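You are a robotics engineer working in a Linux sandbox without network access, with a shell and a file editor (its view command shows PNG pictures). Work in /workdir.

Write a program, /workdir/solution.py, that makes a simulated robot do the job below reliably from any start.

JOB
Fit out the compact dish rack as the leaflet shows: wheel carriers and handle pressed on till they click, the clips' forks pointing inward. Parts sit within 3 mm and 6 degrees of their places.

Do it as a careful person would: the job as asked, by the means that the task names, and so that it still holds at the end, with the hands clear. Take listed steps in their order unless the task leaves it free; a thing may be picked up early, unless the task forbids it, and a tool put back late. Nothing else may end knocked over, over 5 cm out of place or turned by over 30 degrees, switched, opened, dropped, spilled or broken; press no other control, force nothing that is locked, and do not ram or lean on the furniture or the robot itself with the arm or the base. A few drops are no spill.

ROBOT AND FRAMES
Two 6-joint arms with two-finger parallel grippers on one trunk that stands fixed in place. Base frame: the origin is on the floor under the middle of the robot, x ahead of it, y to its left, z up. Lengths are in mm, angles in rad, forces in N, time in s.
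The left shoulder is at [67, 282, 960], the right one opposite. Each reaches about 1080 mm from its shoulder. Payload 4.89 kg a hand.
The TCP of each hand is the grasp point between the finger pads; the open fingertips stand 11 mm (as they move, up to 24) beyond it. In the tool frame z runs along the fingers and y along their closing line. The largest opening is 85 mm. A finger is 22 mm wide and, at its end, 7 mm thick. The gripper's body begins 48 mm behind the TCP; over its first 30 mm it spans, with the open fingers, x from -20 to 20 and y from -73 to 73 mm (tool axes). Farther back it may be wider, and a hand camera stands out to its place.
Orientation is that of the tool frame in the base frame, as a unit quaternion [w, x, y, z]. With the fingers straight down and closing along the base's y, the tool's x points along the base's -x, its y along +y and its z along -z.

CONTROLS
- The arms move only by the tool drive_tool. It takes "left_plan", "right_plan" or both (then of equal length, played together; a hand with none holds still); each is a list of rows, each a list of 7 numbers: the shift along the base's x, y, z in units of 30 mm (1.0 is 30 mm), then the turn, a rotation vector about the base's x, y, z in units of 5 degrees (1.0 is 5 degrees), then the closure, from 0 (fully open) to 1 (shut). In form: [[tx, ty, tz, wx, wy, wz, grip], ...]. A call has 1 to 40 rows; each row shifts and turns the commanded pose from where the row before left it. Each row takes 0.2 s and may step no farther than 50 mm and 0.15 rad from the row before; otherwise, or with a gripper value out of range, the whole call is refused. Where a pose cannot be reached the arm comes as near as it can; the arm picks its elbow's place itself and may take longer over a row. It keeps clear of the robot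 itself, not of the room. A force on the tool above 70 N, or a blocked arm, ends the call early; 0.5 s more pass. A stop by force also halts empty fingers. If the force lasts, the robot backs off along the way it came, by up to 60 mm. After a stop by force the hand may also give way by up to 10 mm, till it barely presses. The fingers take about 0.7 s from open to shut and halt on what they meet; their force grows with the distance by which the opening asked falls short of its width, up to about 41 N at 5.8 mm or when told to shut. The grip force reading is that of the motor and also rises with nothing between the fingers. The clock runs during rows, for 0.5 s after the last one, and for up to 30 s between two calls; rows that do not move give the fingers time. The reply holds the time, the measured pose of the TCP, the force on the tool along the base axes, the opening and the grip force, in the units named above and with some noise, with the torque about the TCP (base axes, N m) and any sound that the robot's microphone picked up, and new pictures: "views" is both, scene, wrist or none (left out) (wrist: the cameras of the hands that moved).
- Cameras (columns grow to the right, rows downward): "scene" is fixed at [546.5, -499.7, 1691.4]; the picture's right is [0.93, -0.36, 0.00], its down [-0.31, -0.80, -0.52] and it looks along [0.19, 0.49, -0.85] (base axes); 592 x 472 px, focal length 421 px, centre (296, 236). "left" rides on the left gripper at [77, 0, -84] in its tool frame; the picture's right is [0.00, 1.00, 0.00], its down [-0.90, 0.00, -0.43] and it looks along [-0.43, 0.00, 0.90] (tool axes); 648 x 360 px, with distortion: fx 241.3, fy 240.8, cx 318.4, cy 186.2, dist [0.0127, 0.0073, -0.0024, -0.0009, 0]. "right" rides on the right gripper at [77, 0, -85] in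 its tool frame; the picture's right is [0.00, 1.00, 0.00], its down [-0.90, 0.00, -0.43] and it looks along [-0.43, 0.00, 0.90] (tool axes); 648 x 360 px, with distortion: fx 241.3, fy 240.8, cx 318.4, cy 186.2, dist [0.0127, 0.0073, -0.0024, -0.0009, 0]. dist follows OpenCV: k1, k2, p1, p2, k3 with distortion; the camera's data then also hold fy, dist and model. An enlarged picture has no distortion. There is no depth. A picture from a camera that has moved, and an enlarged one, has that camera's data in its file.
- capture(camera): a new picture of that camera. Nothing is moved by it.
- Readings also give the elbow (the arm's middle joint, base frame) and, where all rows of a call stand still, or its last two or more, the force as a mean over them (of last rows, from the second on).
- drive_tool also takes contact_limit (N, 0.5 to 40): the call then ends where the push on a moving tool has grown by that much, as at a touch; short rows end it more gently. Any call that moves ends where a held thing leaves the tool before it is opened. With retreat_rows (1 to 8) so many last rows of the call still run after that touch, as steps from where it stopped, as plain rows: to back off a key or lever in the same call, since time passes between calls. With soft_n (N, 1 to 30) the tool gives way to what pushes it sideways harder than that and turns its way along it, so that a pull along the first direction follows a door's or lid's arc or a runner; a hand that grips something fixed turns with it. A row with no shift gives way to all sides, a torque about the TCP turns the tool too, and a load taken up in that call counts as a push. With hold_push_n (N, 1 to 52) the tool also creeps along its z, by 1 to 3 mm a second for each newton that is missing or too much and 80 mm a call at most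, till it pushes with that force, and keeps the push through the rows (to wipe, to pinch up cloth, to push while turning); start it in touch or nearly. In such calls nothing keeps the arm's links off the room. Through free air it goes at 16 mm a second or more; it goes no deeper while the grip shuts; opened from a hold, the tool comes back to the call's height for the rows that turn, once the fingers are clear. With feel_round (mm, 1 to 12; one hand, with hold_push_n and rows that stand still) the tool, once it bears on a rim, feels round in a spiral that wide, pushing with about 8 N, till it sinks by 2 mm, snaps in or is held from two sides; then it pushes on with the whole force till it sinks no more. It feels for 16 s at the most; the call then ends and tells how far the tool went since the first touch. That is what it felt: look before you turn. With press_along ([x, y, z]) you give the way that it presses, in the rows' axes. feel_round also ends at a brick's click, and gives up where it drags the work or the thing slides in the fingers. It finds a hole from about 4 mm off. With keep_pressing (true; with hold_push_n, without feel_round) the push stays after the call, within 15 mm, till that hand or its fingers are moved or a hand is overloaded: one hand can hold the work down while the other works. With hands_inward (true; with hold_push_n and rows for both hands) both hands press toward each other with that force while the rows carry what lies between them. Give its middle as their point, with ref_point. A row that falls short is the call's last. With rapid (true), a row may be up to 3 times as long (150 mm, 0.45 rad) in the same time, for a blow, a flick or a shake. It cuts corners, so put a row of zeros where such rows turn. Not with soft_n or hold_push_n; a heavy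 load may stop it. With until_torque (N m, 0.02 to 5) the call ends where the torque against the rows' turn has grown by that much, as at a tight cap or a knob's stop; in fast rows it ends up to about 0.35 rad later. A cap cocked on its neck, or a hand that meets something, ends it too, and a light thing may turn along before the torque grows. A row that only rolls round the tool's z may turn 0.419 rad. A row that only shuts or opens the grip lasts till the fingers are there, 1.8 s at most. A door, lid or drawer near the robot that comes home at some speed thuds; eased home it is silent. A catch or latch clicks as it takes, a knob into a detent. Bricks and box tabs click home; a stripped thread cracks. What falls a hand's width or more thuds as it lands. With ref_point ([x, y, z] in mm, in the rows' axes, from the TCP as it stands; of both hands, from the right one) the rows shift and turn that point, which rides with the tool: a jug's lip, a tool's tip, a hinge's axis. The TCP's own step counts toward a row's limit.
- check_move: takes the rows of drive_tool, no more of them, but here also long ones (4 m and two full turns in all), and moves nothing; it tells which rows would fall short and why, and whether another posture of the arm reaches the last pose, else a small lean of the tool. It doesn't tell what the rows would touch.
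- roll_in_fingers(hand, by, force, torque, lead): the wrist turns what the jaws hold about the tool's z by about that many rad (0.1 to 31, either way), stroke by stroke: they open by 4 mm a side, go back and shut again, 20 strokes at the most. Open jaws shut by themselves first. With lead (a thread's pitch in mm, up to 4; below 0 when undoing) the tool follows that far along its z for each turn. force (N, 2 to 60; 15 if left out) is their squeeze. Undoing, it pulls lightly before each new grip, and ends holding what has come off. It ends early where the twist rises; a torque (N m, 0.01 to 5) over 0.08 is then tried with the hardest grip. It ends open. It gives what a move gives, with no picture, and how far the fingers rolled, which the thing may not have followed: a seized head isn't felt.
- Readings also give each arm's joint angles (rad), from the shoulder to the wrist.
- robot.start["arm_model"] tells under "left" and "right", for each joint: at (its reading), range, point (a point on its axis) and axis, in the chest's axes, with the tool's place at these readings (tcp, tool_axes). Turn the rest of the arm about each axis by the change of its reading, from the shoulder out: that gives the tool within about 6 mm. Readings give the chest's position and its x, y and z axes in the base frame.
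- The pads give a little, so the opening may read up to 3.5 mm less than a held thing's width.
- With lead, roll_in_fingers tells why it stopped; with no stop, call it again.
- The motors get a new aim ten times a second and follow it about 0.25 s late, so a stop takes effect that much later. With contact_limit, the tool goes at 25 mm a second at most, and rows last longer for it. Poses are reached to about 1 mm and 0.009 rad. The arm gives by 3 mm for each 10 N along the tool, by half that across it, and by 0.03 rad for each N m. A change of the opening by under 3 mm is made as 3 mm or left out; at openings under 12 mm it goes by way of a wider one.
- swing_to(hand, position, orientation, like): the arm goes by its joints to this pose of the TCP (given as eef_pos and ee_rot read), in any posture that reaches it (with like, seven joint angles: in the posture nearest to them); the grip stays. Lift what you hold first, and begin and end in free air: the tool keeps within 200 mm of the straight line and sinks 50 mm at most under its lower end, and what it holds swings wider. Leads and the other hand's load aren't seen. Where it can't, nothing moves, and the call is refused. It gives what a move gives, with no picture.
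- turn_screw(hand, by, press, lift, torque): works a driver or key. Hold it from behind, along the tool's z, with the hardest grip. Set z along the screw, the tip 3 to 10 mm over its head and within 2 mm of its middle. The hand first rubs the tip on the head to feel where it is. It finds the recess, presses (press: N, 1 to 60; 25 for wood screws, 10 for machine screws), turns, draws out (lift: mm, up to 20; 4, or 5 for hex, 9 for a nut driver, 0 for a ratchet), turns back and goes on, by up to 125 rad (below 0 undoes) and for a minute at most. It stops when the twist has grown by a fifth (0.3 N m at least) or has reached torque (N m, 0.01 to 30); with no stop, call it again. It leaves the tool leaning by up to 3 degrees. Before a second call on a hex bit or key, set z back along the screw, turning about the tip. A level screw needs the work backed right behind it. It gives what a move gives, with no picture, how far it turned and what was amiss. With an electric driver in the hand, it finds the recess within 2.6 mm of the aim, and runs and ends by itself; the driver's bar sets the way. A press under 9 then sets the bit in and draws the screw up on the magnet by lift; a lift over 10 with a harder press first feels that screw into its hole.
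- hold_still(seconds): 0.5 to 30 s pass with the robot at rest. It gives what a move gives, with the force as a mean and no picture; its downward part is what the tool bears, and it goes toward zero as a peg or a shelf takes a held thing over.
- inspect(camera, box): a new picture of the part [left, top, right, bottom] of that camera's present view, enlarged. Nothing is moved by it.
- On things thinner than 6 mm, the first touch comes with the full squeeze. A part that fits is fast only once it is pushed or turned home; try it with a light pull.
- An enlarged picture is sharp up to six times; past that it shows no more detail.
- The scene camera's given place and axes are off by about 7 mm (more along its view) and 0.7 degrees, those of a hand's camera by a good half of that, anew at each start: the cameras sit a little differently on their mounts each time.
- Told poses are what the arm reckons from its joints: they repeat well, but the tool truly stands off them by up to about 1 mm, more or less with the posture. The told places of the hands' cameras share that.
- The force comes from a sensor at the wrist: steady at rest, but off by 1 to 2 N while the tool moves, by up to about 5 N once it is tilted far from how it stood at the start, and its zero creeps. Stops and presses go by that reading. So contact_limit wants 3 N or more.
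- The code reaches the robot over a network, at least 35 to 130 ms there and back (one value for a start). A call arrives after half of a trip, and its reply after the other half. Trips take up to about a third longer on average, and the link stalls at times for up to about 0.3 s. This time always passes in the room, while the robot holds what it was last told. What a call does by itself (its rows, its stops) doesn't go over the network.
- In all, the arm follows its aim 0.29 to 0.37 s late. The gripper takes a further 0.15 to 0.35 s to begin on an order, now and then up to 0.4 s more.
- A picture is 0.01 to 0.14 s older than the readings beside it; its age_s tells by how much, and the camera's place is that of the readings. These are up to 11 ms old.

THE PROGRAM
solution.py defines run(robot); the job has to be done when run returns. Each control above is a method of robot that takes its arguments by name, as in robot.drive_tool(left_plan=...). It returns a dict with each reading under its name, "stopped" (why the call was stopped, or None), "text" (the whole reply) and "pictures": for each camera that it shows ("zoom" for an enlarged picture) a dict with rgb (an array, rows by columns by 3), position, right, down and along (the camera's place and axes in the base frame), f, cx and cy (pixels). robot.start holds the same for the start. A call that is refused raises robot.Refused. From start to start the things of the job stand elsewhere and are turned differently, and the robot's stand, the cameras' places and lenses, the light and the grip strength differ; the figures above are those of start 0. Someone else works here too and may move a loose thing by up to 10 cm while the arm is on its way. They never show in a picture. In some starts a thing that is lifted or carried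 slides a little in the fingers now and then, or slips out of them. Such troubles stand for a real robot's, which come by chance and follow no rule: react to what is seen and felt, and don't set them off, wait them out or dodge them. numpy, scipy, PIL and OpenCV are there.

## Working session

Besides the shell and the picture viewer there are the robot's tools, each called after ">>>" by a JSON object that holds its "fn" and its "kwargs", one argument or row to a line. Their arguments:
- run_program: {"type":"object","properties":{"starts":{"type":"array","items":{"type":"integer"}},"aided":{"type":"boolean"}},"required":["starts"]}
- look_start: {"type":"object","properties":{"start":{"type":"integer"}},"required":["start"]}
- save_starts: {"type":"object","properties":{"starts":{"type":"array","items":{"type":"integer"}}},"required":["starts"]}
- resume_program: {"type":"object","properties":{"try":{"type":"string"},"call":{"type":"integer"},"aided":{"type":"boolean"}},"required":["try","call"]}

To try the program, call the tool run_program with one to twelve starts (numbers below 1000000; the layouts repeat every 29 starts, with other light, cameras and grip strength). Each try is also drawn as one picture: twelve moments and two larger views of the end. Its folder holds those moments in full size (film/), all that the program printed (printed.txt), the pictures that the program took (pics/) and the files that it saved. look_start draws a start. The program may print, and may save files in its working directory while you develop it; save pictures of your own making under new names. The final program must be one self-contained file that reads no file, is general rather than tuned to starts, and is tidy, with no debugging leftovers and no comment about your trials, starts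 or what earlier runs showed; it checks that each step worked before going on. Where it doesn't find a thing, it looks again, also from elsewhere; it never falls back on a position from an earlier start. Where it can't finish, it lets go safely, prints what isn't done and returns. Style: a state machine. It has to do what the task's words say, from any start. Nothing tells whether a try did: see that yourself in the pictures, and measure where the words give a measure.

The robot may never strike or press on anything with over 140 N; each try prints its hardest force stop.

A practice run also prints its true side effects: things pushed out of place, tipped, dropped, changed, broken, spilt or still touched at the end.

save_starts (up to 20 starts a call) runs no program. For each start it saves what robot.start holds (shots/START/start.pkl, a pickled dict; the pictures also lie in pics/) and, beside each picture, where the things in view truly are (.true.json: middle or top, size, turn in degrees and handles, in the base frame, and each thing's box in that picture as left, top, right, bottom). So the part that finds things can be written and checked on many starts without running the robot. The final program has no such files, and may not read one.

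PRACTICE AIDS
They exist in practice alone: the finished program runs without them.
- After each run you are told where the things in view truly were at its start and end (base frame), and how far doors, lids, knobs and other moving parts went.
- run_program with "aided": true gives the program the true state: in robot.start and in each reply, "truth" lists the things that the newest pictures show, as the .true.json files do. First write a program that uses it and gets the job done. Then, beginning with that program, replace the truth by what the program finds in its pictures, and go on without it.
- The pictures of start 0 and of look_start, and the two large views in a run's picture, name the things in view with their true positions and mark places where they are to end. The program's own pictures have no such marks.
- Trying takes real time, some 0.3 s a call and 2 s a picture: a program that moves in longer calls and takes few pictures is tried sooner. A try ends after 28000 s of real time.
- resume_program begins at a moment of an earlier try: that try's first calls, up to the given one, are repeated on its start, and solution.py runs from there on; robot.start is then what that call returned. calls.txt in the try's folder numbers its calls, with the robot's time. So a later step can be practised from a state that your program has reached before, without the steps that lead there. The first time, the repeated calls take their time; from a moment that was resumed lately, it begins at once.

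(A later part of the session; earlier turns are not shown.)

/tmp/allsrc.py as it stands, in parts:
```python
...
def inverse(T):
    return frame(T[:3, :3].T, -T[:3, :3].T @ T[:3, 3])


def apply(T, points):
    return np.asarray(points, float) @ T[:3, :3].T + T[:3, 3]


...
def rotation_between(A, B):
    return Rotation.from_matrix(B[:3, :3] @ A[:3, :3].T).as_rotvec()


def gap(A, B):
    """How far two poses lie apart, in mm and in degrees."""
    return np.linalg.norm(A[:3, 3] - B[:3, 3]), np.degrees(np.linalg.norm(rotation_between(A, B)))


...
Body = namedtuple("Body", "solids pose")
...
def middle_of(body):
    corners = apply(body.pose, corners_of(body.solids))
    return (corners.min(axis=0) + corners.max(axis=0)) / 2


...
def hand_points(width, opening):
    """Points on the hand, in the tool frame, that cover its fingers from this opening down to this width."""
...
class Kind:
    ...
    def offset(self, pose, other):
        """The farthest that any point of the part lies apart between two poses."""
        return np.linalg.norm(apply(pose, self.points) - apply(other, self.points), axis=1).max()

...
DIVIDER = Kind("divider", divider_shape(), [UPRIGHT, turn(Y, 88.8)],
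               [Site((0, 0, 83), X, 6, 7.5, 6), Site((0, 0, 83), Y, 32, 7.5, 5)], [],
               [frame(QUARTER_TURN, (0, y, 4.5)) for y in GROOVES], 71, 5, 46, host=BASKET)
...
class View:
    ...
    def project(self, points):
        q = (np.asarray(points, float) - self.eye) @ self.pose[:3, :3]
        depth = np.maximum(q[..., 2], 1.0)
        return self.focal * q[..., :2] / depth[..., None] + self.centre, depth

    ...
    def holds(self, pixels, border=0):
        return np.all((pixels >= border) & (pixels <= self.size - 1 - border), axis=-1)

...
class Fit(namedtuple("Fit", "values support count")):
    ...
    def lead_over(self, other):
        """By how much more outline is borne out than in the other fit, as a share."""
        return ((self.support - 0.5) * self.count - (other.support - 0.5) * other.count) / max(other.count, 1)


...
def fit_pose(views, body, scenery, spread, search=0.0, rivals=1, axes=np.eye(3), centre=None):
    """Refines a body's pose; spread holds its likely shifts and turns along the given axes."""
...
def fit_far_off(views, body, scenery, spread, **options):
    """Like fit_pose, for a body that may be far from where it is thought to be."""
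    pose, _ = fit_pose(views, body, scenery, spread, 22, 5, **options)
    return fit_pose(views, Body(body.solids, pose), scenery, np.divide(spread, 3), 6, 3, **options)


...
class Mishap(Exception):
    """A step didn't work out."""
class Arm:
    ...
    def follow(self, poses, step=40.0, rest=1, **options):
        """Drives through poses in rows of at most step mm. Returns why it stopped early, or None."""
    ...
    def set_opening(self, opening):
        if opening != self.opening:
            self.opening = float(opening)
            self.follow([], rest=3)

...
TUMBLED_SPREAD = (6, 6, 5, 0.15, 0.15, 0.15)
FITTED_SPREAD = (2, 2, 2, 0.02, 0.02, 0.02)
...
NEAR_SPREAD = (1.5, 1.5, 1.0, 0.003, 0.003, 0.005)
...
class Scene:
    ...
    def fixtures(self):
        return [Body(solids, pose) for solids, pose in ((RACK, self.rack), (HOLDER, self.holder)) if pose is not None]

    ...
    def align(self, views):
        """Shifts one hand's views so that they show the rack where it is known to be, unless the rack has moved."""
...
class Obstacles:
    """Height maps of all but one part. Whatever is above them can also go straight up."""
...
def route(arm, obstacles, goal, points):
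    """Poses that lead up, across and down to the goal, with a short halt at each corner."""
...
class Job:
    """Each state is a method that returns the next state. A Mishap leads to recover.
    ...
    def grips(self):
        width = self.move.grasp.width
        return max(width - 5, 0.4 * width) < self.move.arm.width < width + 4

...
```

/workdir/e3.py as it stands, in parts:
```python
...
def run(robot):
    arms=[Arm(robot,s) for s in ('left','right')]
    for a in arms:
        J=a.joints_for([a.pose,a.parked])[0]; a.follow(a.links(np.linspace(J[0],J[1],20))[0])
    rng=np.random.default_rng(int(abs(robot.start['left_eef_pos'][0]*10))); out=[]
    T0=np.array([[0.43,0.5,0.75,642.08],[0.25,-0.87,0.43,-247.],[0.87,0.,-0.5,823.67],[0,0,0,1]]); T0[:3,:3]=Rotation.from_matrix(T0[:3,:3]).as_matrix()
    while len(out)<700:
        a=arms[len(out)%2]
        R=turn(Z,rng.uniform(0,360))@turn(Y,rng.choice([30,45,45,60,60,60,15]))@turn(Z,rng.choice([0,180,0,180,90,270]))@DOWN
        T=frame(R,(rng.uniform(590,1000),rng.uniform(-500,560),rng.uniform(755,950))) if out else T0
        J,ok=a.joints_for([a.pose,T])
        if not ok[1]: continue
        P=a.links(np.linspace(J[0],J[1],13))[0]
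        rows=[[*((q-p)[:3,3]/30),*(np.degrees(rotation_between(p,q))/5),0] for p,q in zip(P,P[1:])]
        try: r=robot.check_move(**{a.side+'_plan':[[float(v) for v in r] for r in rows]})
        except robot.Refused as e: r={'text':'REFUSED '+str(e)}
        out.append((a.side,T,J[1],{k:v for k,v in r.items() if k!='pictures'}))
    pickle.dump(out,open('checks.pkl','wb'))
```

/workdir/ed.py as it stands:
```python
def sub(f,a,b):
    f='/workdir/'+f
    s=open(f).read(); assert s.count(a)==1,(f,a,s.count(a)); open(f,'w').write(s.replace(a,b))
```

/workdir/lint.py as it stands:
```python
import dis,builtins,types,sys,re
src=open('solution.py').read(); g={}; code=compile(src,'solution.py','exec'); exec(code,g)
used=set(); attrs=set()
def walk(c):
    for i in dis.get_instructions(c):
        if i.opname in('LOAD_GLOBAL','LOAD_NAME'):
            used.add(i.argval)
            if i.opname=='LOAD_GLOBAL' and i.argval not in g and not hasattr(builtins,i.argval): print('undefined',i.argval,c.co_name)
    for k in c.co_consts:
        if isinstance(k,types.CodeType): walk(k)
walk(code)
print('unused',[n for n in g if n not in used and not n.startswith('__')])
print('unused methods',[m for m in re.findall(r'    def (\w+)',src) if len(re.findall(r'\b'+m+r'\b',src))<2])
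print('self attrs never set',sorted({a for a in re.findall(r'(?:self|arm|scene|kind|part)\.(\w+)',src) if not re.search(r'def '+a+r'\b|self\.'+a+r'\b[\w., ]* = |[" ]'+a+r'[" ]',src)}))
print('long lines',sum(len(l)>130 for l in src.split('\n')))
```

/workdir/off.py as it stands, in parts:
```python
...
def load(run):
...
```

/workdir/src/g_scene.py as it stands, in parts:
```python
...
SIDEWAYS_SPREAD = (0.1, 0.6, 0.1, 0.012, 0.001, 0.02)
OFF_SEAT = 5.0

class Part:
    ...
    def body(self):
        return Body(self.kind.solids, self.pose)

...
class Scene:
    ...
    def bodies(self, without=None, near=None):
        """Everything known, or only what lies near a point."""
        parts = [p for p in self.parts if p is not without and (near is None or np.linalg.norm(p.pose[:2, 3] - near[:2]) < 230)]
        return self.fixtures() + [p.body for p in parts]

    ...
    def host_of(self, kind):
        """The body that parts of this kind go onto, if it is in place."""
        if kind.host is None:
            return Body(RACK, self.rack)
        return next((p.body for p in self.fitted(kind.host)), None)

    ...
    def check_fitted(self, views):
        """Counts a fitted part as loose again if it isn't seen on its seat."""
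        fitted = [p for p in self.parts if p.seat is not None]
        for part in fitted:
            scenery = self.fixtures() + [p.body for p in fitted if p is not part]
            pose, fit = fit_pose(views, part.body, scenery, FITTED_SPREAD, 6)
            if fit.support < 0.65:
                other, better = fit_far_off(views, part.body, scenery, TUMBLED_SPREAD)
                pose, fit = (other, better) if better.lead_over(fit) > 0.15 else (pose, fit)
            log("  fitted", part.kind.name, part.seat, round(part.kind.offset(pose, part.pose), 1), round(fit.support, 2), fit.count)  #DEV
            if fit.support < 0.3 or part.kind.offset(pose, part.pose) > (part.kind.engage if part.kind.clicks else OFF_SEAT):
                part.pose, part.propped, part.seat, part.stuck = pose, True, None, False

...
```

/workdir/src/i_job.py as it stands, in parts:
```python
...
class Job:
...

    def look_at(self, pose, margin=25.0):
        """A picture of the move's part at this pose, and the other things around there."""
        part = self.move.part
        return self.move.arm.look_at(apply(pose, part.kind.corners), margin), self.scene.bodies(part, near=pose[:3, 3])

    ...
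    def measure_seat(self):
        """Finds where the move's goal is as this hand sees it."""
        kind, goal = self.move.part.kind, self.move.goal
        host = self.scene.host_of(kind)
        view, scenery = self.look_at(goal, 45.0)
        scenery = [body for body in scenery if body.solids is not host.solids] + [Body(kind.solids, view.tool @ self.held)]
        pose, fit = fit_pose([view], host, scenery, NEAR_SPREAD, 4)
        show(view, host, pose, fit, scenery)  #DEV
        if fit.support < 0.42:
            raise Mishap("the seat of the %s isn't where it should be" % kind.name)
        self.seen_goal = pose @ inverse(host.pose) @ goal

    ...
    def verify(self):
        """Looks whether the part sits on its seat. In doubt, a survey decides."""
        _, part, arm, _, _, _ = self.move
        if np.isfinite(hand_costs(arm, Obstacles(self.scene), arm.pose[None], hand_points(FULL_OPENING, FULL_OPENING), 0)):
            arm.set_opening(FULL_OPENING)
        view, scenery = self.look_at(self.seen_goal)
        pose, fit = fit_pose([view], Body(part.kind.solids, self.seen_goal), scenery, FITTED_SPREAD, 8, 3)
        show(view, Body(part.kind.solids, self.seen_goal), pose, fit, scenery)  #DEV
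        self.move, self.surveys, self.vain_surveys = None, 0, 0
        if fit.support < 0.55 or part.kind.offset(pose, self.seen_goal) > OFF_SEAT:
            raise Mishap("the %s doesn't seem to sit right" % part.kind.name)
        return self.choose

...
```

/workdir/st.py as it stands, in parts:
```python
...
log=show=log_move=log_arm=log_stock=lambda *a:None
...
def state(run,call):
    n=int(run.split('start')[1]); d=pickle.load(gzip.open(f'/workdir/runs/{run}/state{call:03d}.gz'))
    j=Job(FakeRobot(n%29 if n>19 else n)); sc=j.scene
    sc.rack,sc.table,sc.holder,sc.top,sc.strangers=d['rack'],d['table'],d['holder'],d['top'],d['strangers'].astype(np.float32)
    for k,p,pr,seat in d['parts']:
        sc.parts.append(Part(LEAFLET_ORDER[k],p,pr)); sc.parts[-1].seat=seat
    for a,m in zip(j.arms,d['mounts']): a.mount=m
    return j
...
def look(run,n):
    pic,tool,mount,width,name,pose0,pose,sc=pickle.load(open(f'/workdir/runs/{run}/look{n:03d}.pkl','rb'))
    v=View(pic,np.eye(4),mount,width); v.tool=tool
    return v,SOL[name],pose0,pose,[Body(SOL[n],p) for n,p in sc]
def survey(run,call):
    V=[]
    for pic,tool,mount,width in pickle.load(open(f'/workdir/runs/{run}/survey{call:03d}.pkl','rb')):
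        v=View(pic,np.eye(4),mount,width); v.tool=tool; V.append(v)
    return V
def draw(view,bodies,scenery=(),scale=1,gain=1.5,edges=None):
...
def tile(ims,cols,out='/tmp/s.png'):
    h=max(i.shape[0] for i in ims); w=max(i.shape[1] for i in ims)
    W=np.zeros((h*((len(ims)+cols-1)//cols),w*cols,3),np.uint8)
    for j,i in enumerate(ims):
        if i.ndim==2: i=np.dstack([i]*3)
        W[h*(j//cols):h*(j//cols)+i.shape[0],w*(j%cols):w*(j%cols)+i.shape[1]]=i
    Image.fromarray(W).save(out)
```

```bash
cd /workdir && cat > t42.py <<'E'
from st import *
j=state('020_start47',592); sc=j.scene
V=survey('020_start47',614)
for views in (V[:5],V[5:]): sc.align(views)
part=[p for p in sc.parts if p.kind is DIVIDER and p.seat==2][0]
scen=sc.fixtures()+[p.body for p in sc.parts if p is not part]
pose,fit=fit_pose(V,part.body,scen,FITTED_SPREAD,6)
print(middle_of(Body(DIVIDER.solids,pose))-middle_of(part.body),np.degrees(rotation_between(part.pose,pose)),fit.support,fit.count)
pose2,fit2=fit_far_off(V,part.body,scen,TUMBLED_SPREAD)
print(middle_of(Body(DIVIDER.solids,pose2))-middle_of(part.body),np.degrees(rotation_between(part.pose,pose2)),fit2.support,fit2.count,fit2.lead_over(fit),DIVIDER.offset(pose2,part.pose))
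ims=[]
for v in V:
    c=v.project(middle_of(part.body))[0]
    if v.holds(c,20):
        im=draw(v,[Body(DIVIDER.solids,pose2)],scen,scale=3,edges=True)
        x,y=(c*3).astype(int); im=np.pad(im,((200,200),(200,200),(0,0)))
        ims.append(im[y:y+400,x:x+400])
tile(ims,3)
v,sol,p0,p,s2=look('020_start47',68)
pose,fit=fit_far_off([v],Body(sol,p0),s2,TUMBLED_SPREAD)
print(middle_of(Body(sol,pose))-middle_of(Body(sol,p0)),np.degrees(rotation_between(p0,pose)),fit.support,fit.count)
E
OMP_NUM_THREADS=1 python3 t42.py
```

```text
[-4.15 -0.55  0.13] [-0.27 -0.09 -0.08] 0.7560944849454458 117
[-7.52 -0.72 -0.12] [-0.25  5.97 -0.38] 0.9380548083258439 130 0.23063307986104736 13.144530022654227
[-5.1  -0.69  0.24] [-0.63  6.39 -0.55] 1.0 48
```

View /tmp/s.png

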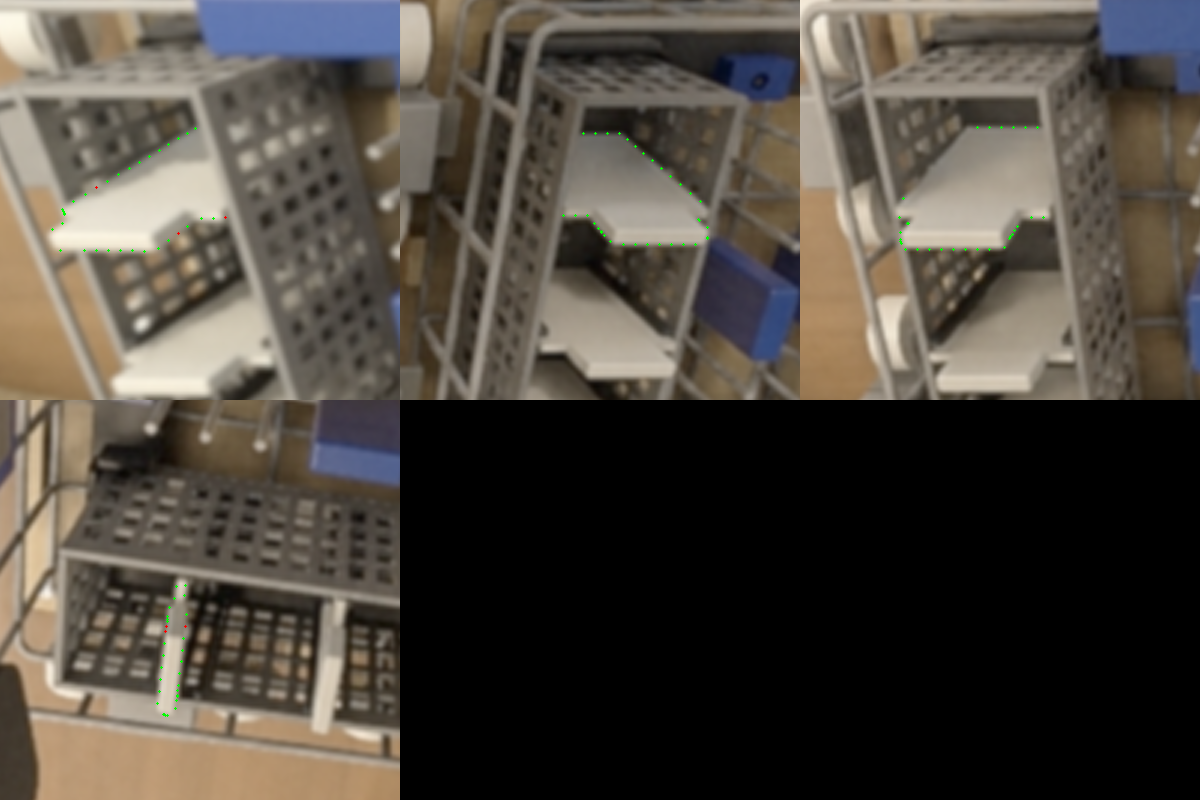

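```bash
cd /workdir && cat > t43.py <<'E'
from st import *
import re
for f in sorted(glob.glob('runs/01[79]_*/log.txt')+glob.glob('runs/02*/log.txt')):
    run=f.split('/')[1]; st=None; out=[]
    for l in open(f):
        m=re.search(r'== (\w+)',l)
        if m: st=m.group(1)
        m=re.search(r'look#(\d+) basket',l)
        if m and st=='insert':
            v,sol,p0,p,sc=look(run,int(m.group(1)))
            t=time.time()
            a,fa=fit_pose([v],Body(sol,p0),sc,NEAR_SPREAD,4)
            b,fb=fit_pose([v],Body(sol,p0),sc,NEAR_SPREAD,5,5)
            g=lambda T:(apply(T,(0,0,75))-apply(p0,(0,0,75)))
            out.append('%s %.2f | %s %.2f'%(g(a).round(1),fa.support,(g(b)-g(a)).round(1),fb.support))
    if out: print(run,' ;  '.join(out))
E
OMP_NUM_THREADS=1 python3 t43.py
```

```text
017_start17 [-1.8  0.9 -1.1] 0.83 | [-0. -0.  0.] 0.84 ;  [ 0.5  1.3 -1.4] 0.84 | [ 0. -0.  0.] 0.85 ;  [-0.6  1.2 -0.9] 0.77 | [ 0.  0. -0.] 0.77
017_start2 [-1.1 -1.8 -1.1] 0.69 | [-0.1  0.1  0.1] 0.70 ;  [-1.1 -1.9 -1.4] 0.77 | [0. 0. 0.] 0.77 ;  [-1.5 -1.4 -0.7] 0.82 | [ 0. -0.  0.] 0.82
019_start13 [ 1.3 -1.4 -0.8] 0.72 | [0. 0. 0.] 0.72 ;  [ 1.5 -1.9 -0.8] 0.76 | [-0.  0.  0.] 0.76 ;  [ 1.1 -2.3 -0.6] 0.71 | [0. 0. 0.] 0.70
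019_start16 [ 0.3 -1.5 -0.7] 0.74 | [-0.  0.  0.] 0.74 ;  [ 0.6 -0.8 -1. ] 0.79 | [ 0. -0. -0.] 0.79 ;  [ 0.7 -0.7 -1. ] 0.71 | [-0.  0.  0.] 0.71
019_start18 [ 0.2 -1.  -1. ] 0.64 | [-1.7 -0.  -0.1] 0.66 ;  [ 1.3 -1.1 -0.9] 0.79 | [-0.  0.  0.] 0.79 ;  [ 1.  -0.9 -0.9] 0.69 | [-0. -0. -0.] 0.69
019_start19 [ 0.4 -0.1 -1.1] 0.73 | [-0. -0.  0.] 0.74 ;  [ 0.4  0.7 -1.2] 0.81 | [-0. -0.  0.] 0.81 ;  [ 0.1  0.5 -1.3] 0.76 | [-0.  0. -0.] 0.76 ;  [ 0.5  0.5 -1.2] 0.76 | [-0. -0.  0.] 0.77
019_start3 [ 0.4 -0.4 -1. ] 0.85 | [ 0.  0. -0.] 0.85 ;  [ 0.2 -0.1 -0.4] 0.89 | [-0.  0. -0.] 0.91 ;  [-0.2 -0.5 -1. ] 0.76 | [ 0. -0.  0.] 0.76
019_start7 [ 0.7 -0.6 -1.2] 0.66 | [ 0.  -0.  -0.1] 0.66 ;  [ 1.3 -0.7 -1.6] 0.75 | [-0.  0.  0.] 0.75 ;  [ 1.7 -1.1 -1.3] 0.66 | [-0.  -0.  -0.1] 0.67
020_start29 [ 0.8  0.3 -1.6] 0.73 | [-0.  0.  0.] 0.73 ;  [ 1.4  0.2 -1.4] 0.78 | [-0. -0.  0.] 0.78 ;  [ 1.8  0.  -1.3] 0.69 | [0. 0. 0.] 0.69
020_start34 [ 1.6  1.4 -0.6] 0.83 | [ 0.  0. -0.] 0.83 ;  [-1.1  1.4 -0.9] 0.65 | [ 3.4  0.1 -0.2] 0.81 ;  [ 0.4  2.  -1.1] 0.80 | [ 0.  0. -0.] 0.80
020_start35 [ 0.8 -0.5 -1.3] 0.76 | [-0.  0.  0.] 0.76 ;  [ 0.1 -0.8 -1.9] 0.76 | [ 0. -0. -0.] 0.78 ;  [ 0.1 -1.1 -1. ] 0.67 | [-0. -0. -0.] 0.67
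020_start39 [ 0.4 -0.7 -0.8] 0.71 | [0. 0. 0.] 0.71 ;  [ 1.  -1.3 -1. ] 0.73 | [-0.  0.  0.] 0.73 ;  [ 0.8 -1.8 -0.5] 0.68 | [-0.  0.  0.] 0.68
020_start47 [ 1.1 -0.4 -0.6] 0.68 | [-0.  0.  0.] 0.69 ;  [ 1.1 -0.4 -0.9] 0.75 | [ 0.  0. -0.] 0.75 ;  [-1.  -0.8 -0.5] 0.80 | [ 2.8 -0.   0. ] 0.87
020_start7 [ 0.6 -1.2 -1.1] 0.64 | [-0.  0.  0.] 0.64 ;  [ 1.4 -1.5 -1.4] 0.69 | [-0.  0. -0.] 0.72 ;  [ 1.2 -1.5 -1.1] 0.65 | [0. 0. 0.] 0.64
```

```bash
cd /workdir && cat > t44.py <<'E'
from st import *
import re
n=0
for f in sorted(glob.glob('runs/019_*/log.txt')+glob.glob('runs/02*/log.txt')):
    run=f.split('/')[1]; st=None; out=[]
    for l in open(f):
        m=re.search(r'== (\w+)',l)
        if m: st=m.group(1)
        m=re.search(r'look#(\d+) rack',l)
        if m and st=='insert':
            v,sol,p0,p,sc=look(run,int(m.group(1)))
            a,fa=fit_pose([v],Body(sol,p0),sc,NEAR_SPREAD,4)
            b,fb=fit_pose([v],Body(sol,p0),sc,NEAR_SPREAD,5,5)
            c=apply(v.tool,(0,0,30)); c=apply(inverse(p0),c)
            g=lambda T:(apply(T,c)-apply(p0,c))
            n+=1
            if np.linalg.norm(g(b)-g(a))>0.5 or fa.support<0.55: print(run,m.group(1),'%s %.2f | %s %.2f'%(g(a).round(1),fa.support,(g(b)-g(a)).round(1),fb.support),fa.count,flush=True)
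print(n)
E
time OMP_NUM_THREADS=1 python3 t44.py; grep -n "TROUBLE\|probe\|HEARD.*force\|pushed" runs/020_*/log.txt | cut -c1-190
```

```text
019_start13 18 [ 1.   1.  -1.7] 0.73 | [ 0.1 -0.2  0.5] 0.76 562
019_start13 26 [ 0.2  0.8 -0.5] 0.77 | [-0.2 -1.  -0. ] 0.78 2176
019_start13 30 [ 0.2  0.9 -0.4] 0.74 | [ 0.1 -0.9  0.4] 0.76 2071
019_start16 34 [ 1.2  0.8 -0.4] 0.75 | [ 0. -1.  0.] 0.76 2036
019_start18 34 [-0.1 -0.3  0.2] 0.79 | [0.  0.6 0.3] 0.75 2121
019_start18 38 [-0.4  0.4  0.1] 0.73 | [ 0.1 -1.2 -0. ] 0.75 2045
019_start18 52 [-0.1  0.4 -0.6] 0.72 | [ 0.3 -0.5  0.6] 0.72 1682
019_start19 38 [ 0.8  1.  -1.3] 0.72 | [ 0.1 -0.7  0.3] 0.74 2006
019_start19 74 [-0.   0.9 -2.1] 0.77 | [-0.  -0.3  0.5] 0.79 559
019_start3 24 [-0.1 -0.6  0.5] 0.75 | [0.2 0.9 0.4] 0.79 2165
019_start3 32 [-0.1  0.4  0.6] 0.71 | [ 0.2 -1.1  0.5] 0.72 1961
019_start3 36 [-0.2  0.9  0.3] 0.71 | [ 0.3 -0.7  0.9] 0.72 1555
019_start7 30 [0.2 1.2 0.2] 0.77 | [ 0.1 -0.7  0. ] 0.79 2152
020_start29 28 [-0.1  0.4 -0.1] 0.72 | [-0.2 -1.9 -0.8] 0.77 2155
020_start35 36 [-0.7  1.1  1. ] 0.70 | [ 0.1 -0.4  0.4] 0.72 1703
020_start39 35 [ 0.3  0.5 -0.2] 0.68 | [-0.  -0.8  0.9] 0.74 1603
020_start47 35 [-0.3 -0.8  0.4] 0.78 | [0.1 0.7 0.3] 0.80 2166
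020_start47 39 [-0.1 -0.1  0.5] 0.74 | [-0.  -0.8  0. ] 0.75 2041
020_start47 43 [-0.3 -0.2  0.6] 0.71 | [ 0.1 -0.7  0.3] 0.73 1974
020_start47 47 [-0.1 -0.2  0.3] 0.69 | [ 0.3 -0.6  0.8] 0.72 1543
020_start47 71 [ 1.7  0.5 -0.9] 0.66 | [ 0.  -1.6  0.8] 0.66 592
020_start7 34 [0.1 0.8 0. ] 0.72 | [ 0.1 -0.6  0.3] 0.74 2107
159
runs/020_start29/log.txt:146:[206]     HEARD snap stopped in row 3 (right hand): the force on the tool passed its limit at 70 N (the readings are from after the stop); the commanded pose is 
runs/020_start34/log.txt:293:[440]     probe off [-0.18 -2.02 70.17] 0.4deg F [-0.8 -0.1  0.9] M [-0.02 -0.07 -0.06] w 6.0 contact 
runs/020_start34/log.txt:294:[445]     probe off [0.22 0.98 0.97] 0.4deg F [ 0.3 -0.1  0.8] M [ 0.03  0.04 -0.02] w 6.0 contact 
runs/020_start34/log.txt:313:[469]     probe off [ 0.02 -2.13 70.76] 0.3deg F [-0.4 -0.2  0. ] M [ 0.04 -0.04 -0.06] w 6.0 contact 
runs/020_start34/log.txt:314:[473]     probe off [ 0.22  1.77 72.06] 0.3deg F [0.2 0.5 0.4] M [-0.07  0.03 -0.03] w 6.0 contact 
runs/020_start34/log.txt:315:[478]     probe off [-1.38  0.07 71.96] 0.4deg F [-0.4 -0.1  0.4] M [ 0.06 -0.01 -0.04] w 6.0 contact 
runs/020_start34/log.txt:316:[483]     probe off [ 1.42 -0.13  1.06] 0.4deg F [-0.5  0.1  0.9] M [-0.03 -0.04 -0.03] w 6.0 contact 
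runs/020_start34/log.txt:354:[534]     probe off [-0.77  0.39  0.07] 0.4deg F [1.6 0.4 5.8] M [0.2  0.02 0.05] w 20.0  
runs/020_start34/log.txt:372:[559]     probe off [-1.31 -0.1   0.96] 0.7deg F [3.  1.3 5.7] M [-0.1  -0.01  0.  ] w 20.0  
runs/020_start39/log.txt:315:[395] TROUBLE the handle has slid too far in the fingers
runs/020_start47/log.txt:342:[470]     probe off [-0.32 -2.02 70.5 ] 0.3deg F [-0.4  0.3  0.8] M [-0.01 -0.07  0.02] w 6.0 contact 
runs/020_start47/log.txt:343:[473]     probe off [ 0.08  2.18 70.4 ] 0.3deg F [-0.3  0.2  0.8] M [ 0.01 -0.04  0.01] w 6.0 contact 
runs/020_start47/log.txt:344:[476]     probe off [-2.32 -0.62 14.3 ] 0.4deg F [-0.4 -0.4  0.1] M [ 0.11  0.1  -0.04] w 6.0 contact 
runs/020_start47/log.txt:356:[488] TROUBLE the divider doesn't seem to sit right
runs/020_start7/log.txt:320:[411]     probe off [-2.34  0.11 12.98] 0.6deg F [-0.6 -0.2  1.7] M [0.09 0.38 0.08] w 19.9 contact 
runs/020_start7/log.txt:321:[416]     probe off [ 1.66  0.11 16.58] 0.4deg F [ 1.4 -1.2  3.4] M [0.14 0.47 0.12] w 19.9 contact 
runs/020_start7/log.txt:322:[421]     probe off [ 0.46  0.41 16.38] 0.8deg F [ 0.7 -0.6  3.4] M [0.06 0.38 0.07] w 19.9 contact 
runs/020_start7/log.txt:323:[425]     probe off [ 0.16 -0.59 16.58] 0.3deg F [1.6 0.  3.8] M [-0.01  0.48  0.02] w 19.9 contact 
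runs/020_start7/log.txt:324:[430]     probe off [-2.84 -0.39  0.48] 0.3deg F [ 1.  -0.7  6.9] M [0.03 0.39 0.08] w 19.9  
real	1m21.435s
user	1m12.368s
sys	0m2.144s
```

```bash
cd /workdir && cat > t45.py <<'E'
from st import *
import re
R=[]
for f in sorted(glob.glob('runs/019_*/log.txt')+glob.glob('runs/02*/log.txt')):
    run=f.split('/')[1]; st=None; d=None
    for l in open(f):
        m=re.search(r'== (\w+)',l)
        if m: st=m.group(1)
        m=re.search(r'look#(\d+) rack',l)
        if m and st=='insert':
            v,sol,p0,p,sc=look(run,int(m.group(1)))
            b,fb=fit_pose([v],Body(sol,p0),sc,NEAR_SPREAD,5,5)
            d=(p,b)
        m=re.search(r'look#(\d+) (tine row|clip|wheel carrier|handle|basket)',l)
        if m and st=='verify' and d:
            v,sol,p0,pv,sc=look(run,int(m.group(1)))
            c=middle_of(Body(sol,p0))
            R.append((m.group(2),middle_of(Body(sol,pv))-c,apply(d[1]@inverse(d[0]),c)-c)); d=None
for k in set(r[0] for r in R):
    a=np.array([r[1] for r in R if r[0]==k]); b=np.array([r[2] for r in R if r[0]==k])
    print(k,len(a),'old: mean',a.mean(0),'rms',np.sqrt((a**2).mean(0)),'max',abs(a).max(0),' new: mean',(a-b).mean(0),'rms',np.sqrt(((a-b)**2).mean(0)),'max',abs(a-b).max(0))
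E
time OMP_NUM_THREADS=1 python3 t45.py; sed -n 128,152p runs/020_start29/log.txt | cut -c1-170;  sed -n 310,328p runs/020_start7/log.txt | cut -c1-170; sed -n 346,376p runs/020_start34/log.txt | cut -c1-170
```

```text
wheel carrier 48 old: mean [ 0.14 -0.1   0.67] rms [0.4  0.37 0.74] max [1.33 0.92 1.27]  new: mean [ 0.14 -0.08  0.62] rms [0.39 0.37 0.7 ] max [1.33 0.97 1.25]
clip 24 old: mean [ 0.    0.24 -0.2 ] rms [0.29 0.34 0.4 ] max [0.77 0.64 0.67]  new: mean [-0.01  0.32 -0.26] rms [0.29 0.44 0.49] max [0.78 1.18 0.96]
handle 12 old: mean [-0.15  0.04 -1.16] rms [0.47 0.55 1.25] max [1.1  1.31 2.1 ]  new: mean [-0.15  0.04 -1.14] rms [0.5  0.55 1.25] max [1.21 1.38 2.12]
basket 12 old: mean [-0.17  0.07 -0.22] rms [0.57 0.41 0.53] max [1.35 0.84 0.95]  new: mean [-0.16  0.05 -0.23] rms [0.56 0.44 0.54] max [1.31 0.84 0.95]
tine row 60 old: mean [-0.07  0.33 -0.82] rms [0.44 0.51 0.89] max [1.28 1.4  1.47]  new: mean [-0.07  0.54 -0.93] rms [0.44 0.7  1.02] max [1.25 1.4  1.61]
[184] == choose
[184] MOVE wheel carrier right r0(688,-301) > S1 w36 tilt 0/0 cost 1.7
[184] == approach
[187]     look#22 wheel carrier shift [ 0.99  1.1  -0.88] rot [-0.03  0.06  0.44] support 0.89 n 220
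[187] == grasp
[191]     down off [-0.29 -0.32 -0.08] 0.3deg F [-0.4  0.1  0.5] M [-0.03 -0.06  0.  ] w 46.5  
[192]     shut off [-0.29 -0.32  0.02] 0.3deg F [-0.5  0.2  0.4] M [-0.02 -0.03  0.  ] w 36.1  
[193] == carry
[196]     look#23 wheel carrier shift [ 1.3   1.75 -0.13] rot [ 1.45 -1.07 -0.54] support 0.78 n 162
[196] == insert
[197]     look#24 rack shift [ 0.87 -1.15 -0.88] rot [ 0.09 -0.06  0.06] support 0.79 n 378
[199]     in off [-0.1  -1.05  5.9 ] 0.2deg F [-0.7 -0.1  0.8] M [-0.09 -0.06  0.01] w 36.1 contact 
[200]     pressed off [-0.1  -1.05  5.9 ] 0.2deg F [-1.2 -0.5  3.6] M [-0.07  0.    0.  ] w 36.1  
[201]     pressed off [-0.1  -1.05  5.9 ] 0.2deg F [-2.4 -0.7  9.1] M [-0.13  0.09  0.01] w 36.1  
[202]     pressed off [-0.1  -1.05  5.9 ] 0.3deg F [-3.8 -1.2 12.8] M [-0.07  0.08  0.01] w 36.1  
[203]     pressed off [-0.1  -1.05  5.4 ] 0.3deg F [-4.8 -1.8 17.4] M [-0.05  0.16  0.  ] w 36.1  
[204]     pressed off [-0.1  -0.95  4.9 ] 0.3deg F [-5.6 -2.  20.9] M [-0.1   0.24  0.01] w 36.1  
[205]     pressed off [-0.2  -1.05  4.4 ] 0.3deg F [-6.6 -2.6 24.4] M [-0.05  0.27  0.01] w 36.1  
[206]     HEARD snap stopped in row 3 (right hand): the force on the tool passed its limit at 70 N (the readings are from after the stop); the commanded pose is now the m
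[207]     eased off [ 0.1  -1.05  1.  ] 0.5deg F [-2.8  0.6  2.6] M [-0.01 -0.03  0.02] w 36.1  
[207] == release
[209] == verify
[211]     look#25 wheel carrier shift [ 0.68 -0.55  0.62] rot [0.11 0.59 0.43] support 0.88 n 202
[211] == choose
[211] MOVE tine row left r0(704,397) > S0 w12 tilt 0/0 cost 0.3
[391]     look#64 clip shift [ 2.48  0.11 -0.54] rot [ 0.   -0.01  0.11] support 0.81 n 102
[391] == grasp
[394]     down off [0.01 0.09 0.19] 0.2deg F [0.2 0.9 0.9] M [-0.04 -0.07  0.01] w 30.4  
[395]     table off [ 0.01  0.09 -2.51] 0.2deg F [0.2 0.5 0.7] M [-0.02 -0.02 -0.02] w 30.4 contact 
[397]     shut off [ 0.11  0.09 -1.31] 0.2deg F [ 0.7 -0.1  0. ] M [ 0.04  0.06 -0.09] w 19.9  
[398] == carry
[401]     look#65 clip shift [ 0.62 -0.06 -0.45] rot [-0.01  1.32 -0.1 ] support 0.59 n 60
[401] == insert
[402]     look#66 rack shift [ 0.07 -0.94 -0.76] rot [ 0.    0.08 -0.13] support 0.77 n 913
[406]     in off [-0.54  0.31 16.78] 0.4deg F [ 1.4 -0.7  2.6] M [0.09 0.38 0.07] w 19.9 contact 
[411]     probe off [-2.34  0.11 12.98] 0.6deg F [-0.6 -0.2  1.7] M [0.09 0.38 0.08] w 19.9 contact 
[416]     probe off [ 1.66  0.11 16.58] 0.4deg F [ 1.4 -1.2  3.4] M [0.14 0.47 0.12] w 19.9 contact 
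[421]     probe off [ 0.46  0.41 16.38] 0.8deg F [ 0.7 -0.6  3.4] M [0.06 0.38 0.07] w 19.9 contact 
[425]     probe off [ 0.16 -0.59 16.58] 0.3deg F [1.6 0.  3.8] M [-0.01  0.48  0.02] w 19.9 contact 
[430]     probe off [-2.84 -0.39  0.48] 0.3deg F [ 1.  -0.7  6.9] M [0.03 0.39 0.08] w 19.9  
[430] == release
[432] == verify
[434]     look#67 clip shift [ 0.51 -0.06 -0.59] rot [ 0.17  0.35 -0.25] support 0.82 n 85
[434] == choose
[519]     down off [ 0.12 -0.08  0.49] 0.4deg F [-0.1 -1.   1.2] M [0.15 0.05 0.  ] w 29.9  
[520]     table off [ 0.42 -0.28 -4.91] 0.3deg F [-0.7 -1.6  2.1] M [ 0.25 -0.06  0.01] w 29.9 contact 
[522]     shut off [ 0.42 -0.18 -3.91] 0.4deg F [ 0.5 -1.4  1. ] M [0.22 0.1  0.01] w 20.0  
[523] == carry
[525]     look#63 clip shift [ 0.12 -0.16 -0.98] rot [-0.13 -0.1  -0.12] support 0.91 n 69
[525] == insert
[526]     look#64 rack shift [ 0.28  0.83 -0.13] rot [-0.13 -0.12  0.01] support 0.79 n 1337
[529]     in off [-0.07  0.49 12.37] 0.3deg F [ 0.3 -0.6  0.4] M [0.1  0.05 0.  ] w 20.0 contact 
[534]     probe off [-0.77  0.39  0.07] 0.4deg F [1.6 0.4 5.8] M [0.2  0.02 0.05] w 20.0  
[535]     eased off [-0.67  0.39  0.07] 0.5deg F [ 0.3 -1.2  1.6] M [0.23 0.04 0.04] w 20.0  
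[535] == release
[537] == verify
[539]     look#65 clip shift [-0.77  0.18 -0.36] rot [ 0.07  0.02 -0.64] support 0.99 n 94
[539] == choose
[539] MOVE clip right r0(728,-333) > S0 w20 tilt 30/30 cost 5.2
[539] == approach
[542]     look#66 clip shift [ 0.99  0.97 -0.26] rot [0.   0.01 0.24] support 0.86 n 101
[542] == grasp
[545]     down off [-0.   -0.01  0.06] 0.3deg F [ 0.3 -0.2  1.3] M [0.   0.12 0.03] w 29.9  
[546]     table off [-0.1  -0.11 -3.64] 0.3deg F [ 0.4 -0.3  1.2] M [0.02 0.11 0.02] w 29.9 contact 
[548]     shut off [-0.2  -0.01 -2.34] 0.5deg F [ 0.4 -0.3  0.7] M [0.   0.08 0.01] w 20.0  
[549] == carry
[551]     look#67 clip shift [1.25 0.12 0.17] rot [ 0.16  0.04 -0.22] support 0.58 n 65
[551] == insert
[552]     look#68 rack shift [ 0.31  0.9  -0.1 ] rot [0.01 0.08 0.19] support 0.83 n 922
[554]     in off [-0.01  0.2  15.06] 0.3deg F [ 0.8 -0.6 -0.2] M [0.05 0.03 0.05] w 20.0 contact 
[559]     probe off [-1.31 -0.1   0.96] 0.7deg F [3.  1.3 5.7] M [-0.1  -0.01  0.  ] w 20.0  
[560]     pressed off [-1.31  0.    0.96] 0.7deg F [ 0.1 -0.7  9.3] M [-0.17  0.05 -0.01] w 20.0  
[561]     eased off [-1.31  0.    0.96] 0.8deg F [ 1.  -0.3  3.1] M [-0.08  0.1   0.02] w 20.0  
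[561] == release
[563] == verify
real	1m1.899s
user	0m54.980s
sys	0m1.284s
```

```bash
cd /workdir && python3 - <<'E'
from ed import sub
sub('src/i_job.py','''        """Finds where the move's goal is as this hand sees it."""
        kind, goal = self.move.part.kind, self.move.goal
        host = self.scene.host_of(kind)
        view, scenery = self.look_at(goal, 45.0)
        scenery = [body for body in scenery if body.solids is not host.solids] + [Body(kind.solids, view.tool @ self.held)]
        pose, fit = fit_pose([view], host, scenery, NEAR_SPREAD, 4)
''','''        """Finds where the move's goal is as this hand sees it. The basket has few cross edges, so all of it is looked at."""
        _, part, arm, _, goal, _ = self.move
        kind, host = part.kind, self.scene.host_of(part.kind)
        if kind.host is None:
            view, rivals = arm.look_at(apply(goal, kind.corners), 45), 1
        else:
            view, rivals = arm.look_at(apply(host.pose, kind.host.corners), 15), 5
        scenery = [body for body in self.scene.bodies(part, near=goal[:3, 3]) if body.solids is not host.solids]
        scenery.append(Body(kind.solids, view.tool @ self.held))
        pose, fit = fit_pose([view], host, scenery, NEAR_SPREAD, 4, rivals)
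''')
sub('src/i_job.py','''    def look_at(self, pose, margin=25.0):''','''    def look_at(self, pose):''')
sub('src/i_job.py','''apply(pose, part.kind.corners), margin), self''','''apply(pose, part.kind.corners), 25), self''')
sub('src/i_job.py','''if fit.support < 0.55 or part.kind.offset(pose, self.seen_goal) > OFF_SEAT:''','''if fit.support < 0.62 or part.kind.offset(pose, self.seen_goal) > 1.5 * OFF_SEAT:''')
sub('src/g_scene.py','OFF_SEAT = 5.0','OFF_SEAT = 3.3')
sub('src/g_scene.py','''            if fit.support < 0.65:
                other, better = fit_far_off(views, part.body''','''            if fit.support < 0.65 or part.kind.offset(pose, part.pose) > OFF_SEAT:
                other, better = fit_far_off(views, part.body''')
E
cat t28.py; OMP_NUM_THREADS=1 python3 t28.py -v 020_start47:511 | tail -20
```

```text
from st import *
import resource
import st
if "-v" in sys.argv: sys.argv.remove("-v"); st.log=lambda *a: a[0]=="  odd" and print(*a)
for a in sys.argv[1:]:
    run,call=a.split(':'); call=int(call)
    S=sorted(int(f[-6:-3]) for f in glob.glob(f'runs/{run}/state*.gz')); prev=max([s for s in S if s<call] or [call])
    j=state(run,prev); V=survey(run,call); t=time.time()
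    if prev==call: j.scene.parts=[]; j.scene.holder=None
    sc=j.scene; sc.take_stock(Survey(V,sc.table))
    print(a,'%.0fs'%(time.time()-t),resource.getrusage(0).ru_maxrss//1000,'MB',{k.name: sc.missing(k) for k in LEAFLET_ORDER if sc.missing(k)}, ' '.join('%s.r%d%s(%d,%d)%.2f' % (p.kind.name[:4], p.kind.rest_of(p.pose), '^' * p.propped, *p.pose[:2, 3], p.score) for p in sc.loose()))
020_start47:511 19s 259 MB {} divi.r0^(715,-165)0.77 clip.r0(668,-466)0.55 clip.r0(963,-210)0.51 hand.r0(633,285)0.46
```

```bash
cd /workdir && ls *.py | tr '\n' ' '; ls runs | tail -30 | tr '\n' ' '; grep -l RESUME *.py; for f in $(grep -l "^RESUME\|def RESUME" *.py | grep -v solution.py | grep -v devtail.py); do echo "--- $f"; cat $f | cut -c1-250 | head -40; done; cat build.sh; grep -h "TROUBLE" runs/01[4-9]_*/log.txt runs/02*/log.txt | sed 's/.*TROUBLE//' | cut -c1-70 | sort | uniq -c | sort -rn | head -30; df -h . | tail -1
```

```text
ba.py dev.py devtail.py e1.py e2.py e3.py e4.py ed.py fit_parts.py fit_rack.py fit_rack2.py fit_rack3.py geo.py lint.py metro.py mont.py off.py ortho.py ortho2.py sheet.py solution.py st.py stats.py t1.py t10.py t11.py t12.py t13.py t14.py t15.py t16.py t17.py t18.py t19.py t2.py t20.py t21.py t22.py t23.py t24.py t25.py t26.py t27.py t28.py t29.py t3.py t30.py t31.py t32.py t33.py t34.py t35.py t36.py t37.py t38.py t4.py t40.py t41.py t42.py t43.py t44.py t45.py t5.py t6.py t7.py t8.py t9.py truth.py 016_start14 016_start15 016_start16 016_start17 016_start18 016_start19 016_start2 016_start5 016_start6 016_start8 016_start9 017_start13 017_start16 017_start17 017_start18 017_start19 017_start2 018_start13 019_start13 019_start16 019_start18 019_start19 019_start3 019_start7 020_start29 020_start34 020_start35 020_start39 020_start47 020_start7 devtail.py
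solution.py
#!/bin/bash
cd /workdir; cat src/*.py "$@" > solution.py
     60  the left hand didn't get where it should: None
     10  the handle isn't where it was seen
      9  the handle doesn't go home
      6  the left hand didn't get where it should
      5  the tine row doesn't seem to sit right
      4  the wheel carrier slipped out
      4  the wheel carrier doesn't go home
      4  the tine row slipped out
      3  the fingers missed the divider
      3  the divider doesn't go home
      2  the wheel carrier isn't where it was seen
      2  the right hand was stopped as it rose
      2  the left hand was stopped as it rose
      2  something is in the way of setting down the divider
      1  the tine row isn't where it was seen
      1  the right hand didn't get where it should: stopped in row 8 (right ha
      1  the left hand didn't get where it should: stopped in row 4 (left hand
      1  the left hand didn't get where it should: stopped in row 31 (left han
      1  the handle slipped out
      1  the handle has slid too far in the fingers
      1  the handle doesn't seem to sit right
      1  the fingers missed the handle
      1  the fingers met something above the tine row
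      1  the divider doesn't seem to sit right
      1  the clip isn't where it was seen
      1  the basket isn't where it was seen
      1  the basket doesn't go home
      1  something is in the way of setting down the wheel carrier
/dev/vda        252G  6.7G   75G   9% /
```

```bash
cd /workdir
cat > mkinject.py <<'E'
"""python3 mkinject.py "{start: {(kind, nth carry): share of the way}}" -> inject.py"""
import sys,pickle
plan=eval(sys.argv[1]); P={}
for s,p in plan.items():
    st=pickle.load(open(f'shots/{s}/start.pkl','rb'))
    P[tuple(round(float(v)) for v in st['left_eef_pos'])]=p
open('inject.py','w').write('''

PLANS = %r
_drive = Job.drive; CARRIES = {}
def drive(self, arm, goal):
    key = min(PLANS, key=lambda k: np.abs(np.subtract(k, self.robot.start['left_eef_pos'])).sum())
    if self.held is not None and arm is self.move.arm:
        name = self.move.part.kind.name
        CARRIES[name] = CARRIES.get(name, 0) + 1
        share = PLANS[key].get((name, CARRIES[name]))
        if share is not None:
            width = round(arm.width)
            points = np.concatenate([hand_points(width, width), apply(self.held, self.move.part.kind.points)])
            arm.aim = arm.pose
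            poses = route(arm, Obstacles(self.scene, self.move.part), goal, points)
            way = np.r_[0, np.cumsum([gap(a, b)[0] for a, b in zip(poses, poses[1:])])]
            arm.follow(poses[:max(1, np.searchsorted(way, share * way[-1] + 1e-6))])
            arm.set_opening(width + 14); arm.follow([], rest=4); arm.set_opening(0)
            log('INJECTED DROP', name, (arm.pose @ self.held)[:3, 3])
            if not self.grips():
                self.move.part.pose = arm.pose @ self.held
                raise Mishap("the %%s slipped out" %% name)
    return _drive(self, arm, goal)
Job.drive = drive
LIMIT = 3200
''' % P)
E
python3 mkinject.py "{1:{('divider',1):0.1,('clip',1):0.6}, 4:{('divider',2):0.6,('clip',2):1.0}, 8:{('basket',1):0.1,('divider',3):1.0}, 11:{('basket',1):0.6}, 12:{('clip',1):0.85,('basket',1):1.0}, 14:{('divider',1):0.35,('handle',1):0.75}}" && ./build.sh devtail.py inject.py && python3 lint.py && head -4 inject.py | cut -c1-600
```

```text
unused ['run', 'traceback']
unused methods ['__getattr__']
self attrs never set []
long lines 22


PLANS = {(609, 243, 1046): {('divider', 1): 0.1, ('clip', 1): 0.6}, (656, 375, 1105): {('divider', 2): 0.6, ('clip', 2): 1.0}, (542, 144, 1103): {('basket', 1): 0.1, ('divider', 3): 1.0}, (518, 215, 1113): {('basket', 1): 0.6}, (611, 253, 1040): {('clip', 1): 0.85, ('basket', 1): 1.0}, (620, 357, 1093): {('divider', 1): 0.35, ('handle', 1): 0.75}}
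_drive = Job.drive; CARRIES = {}
```

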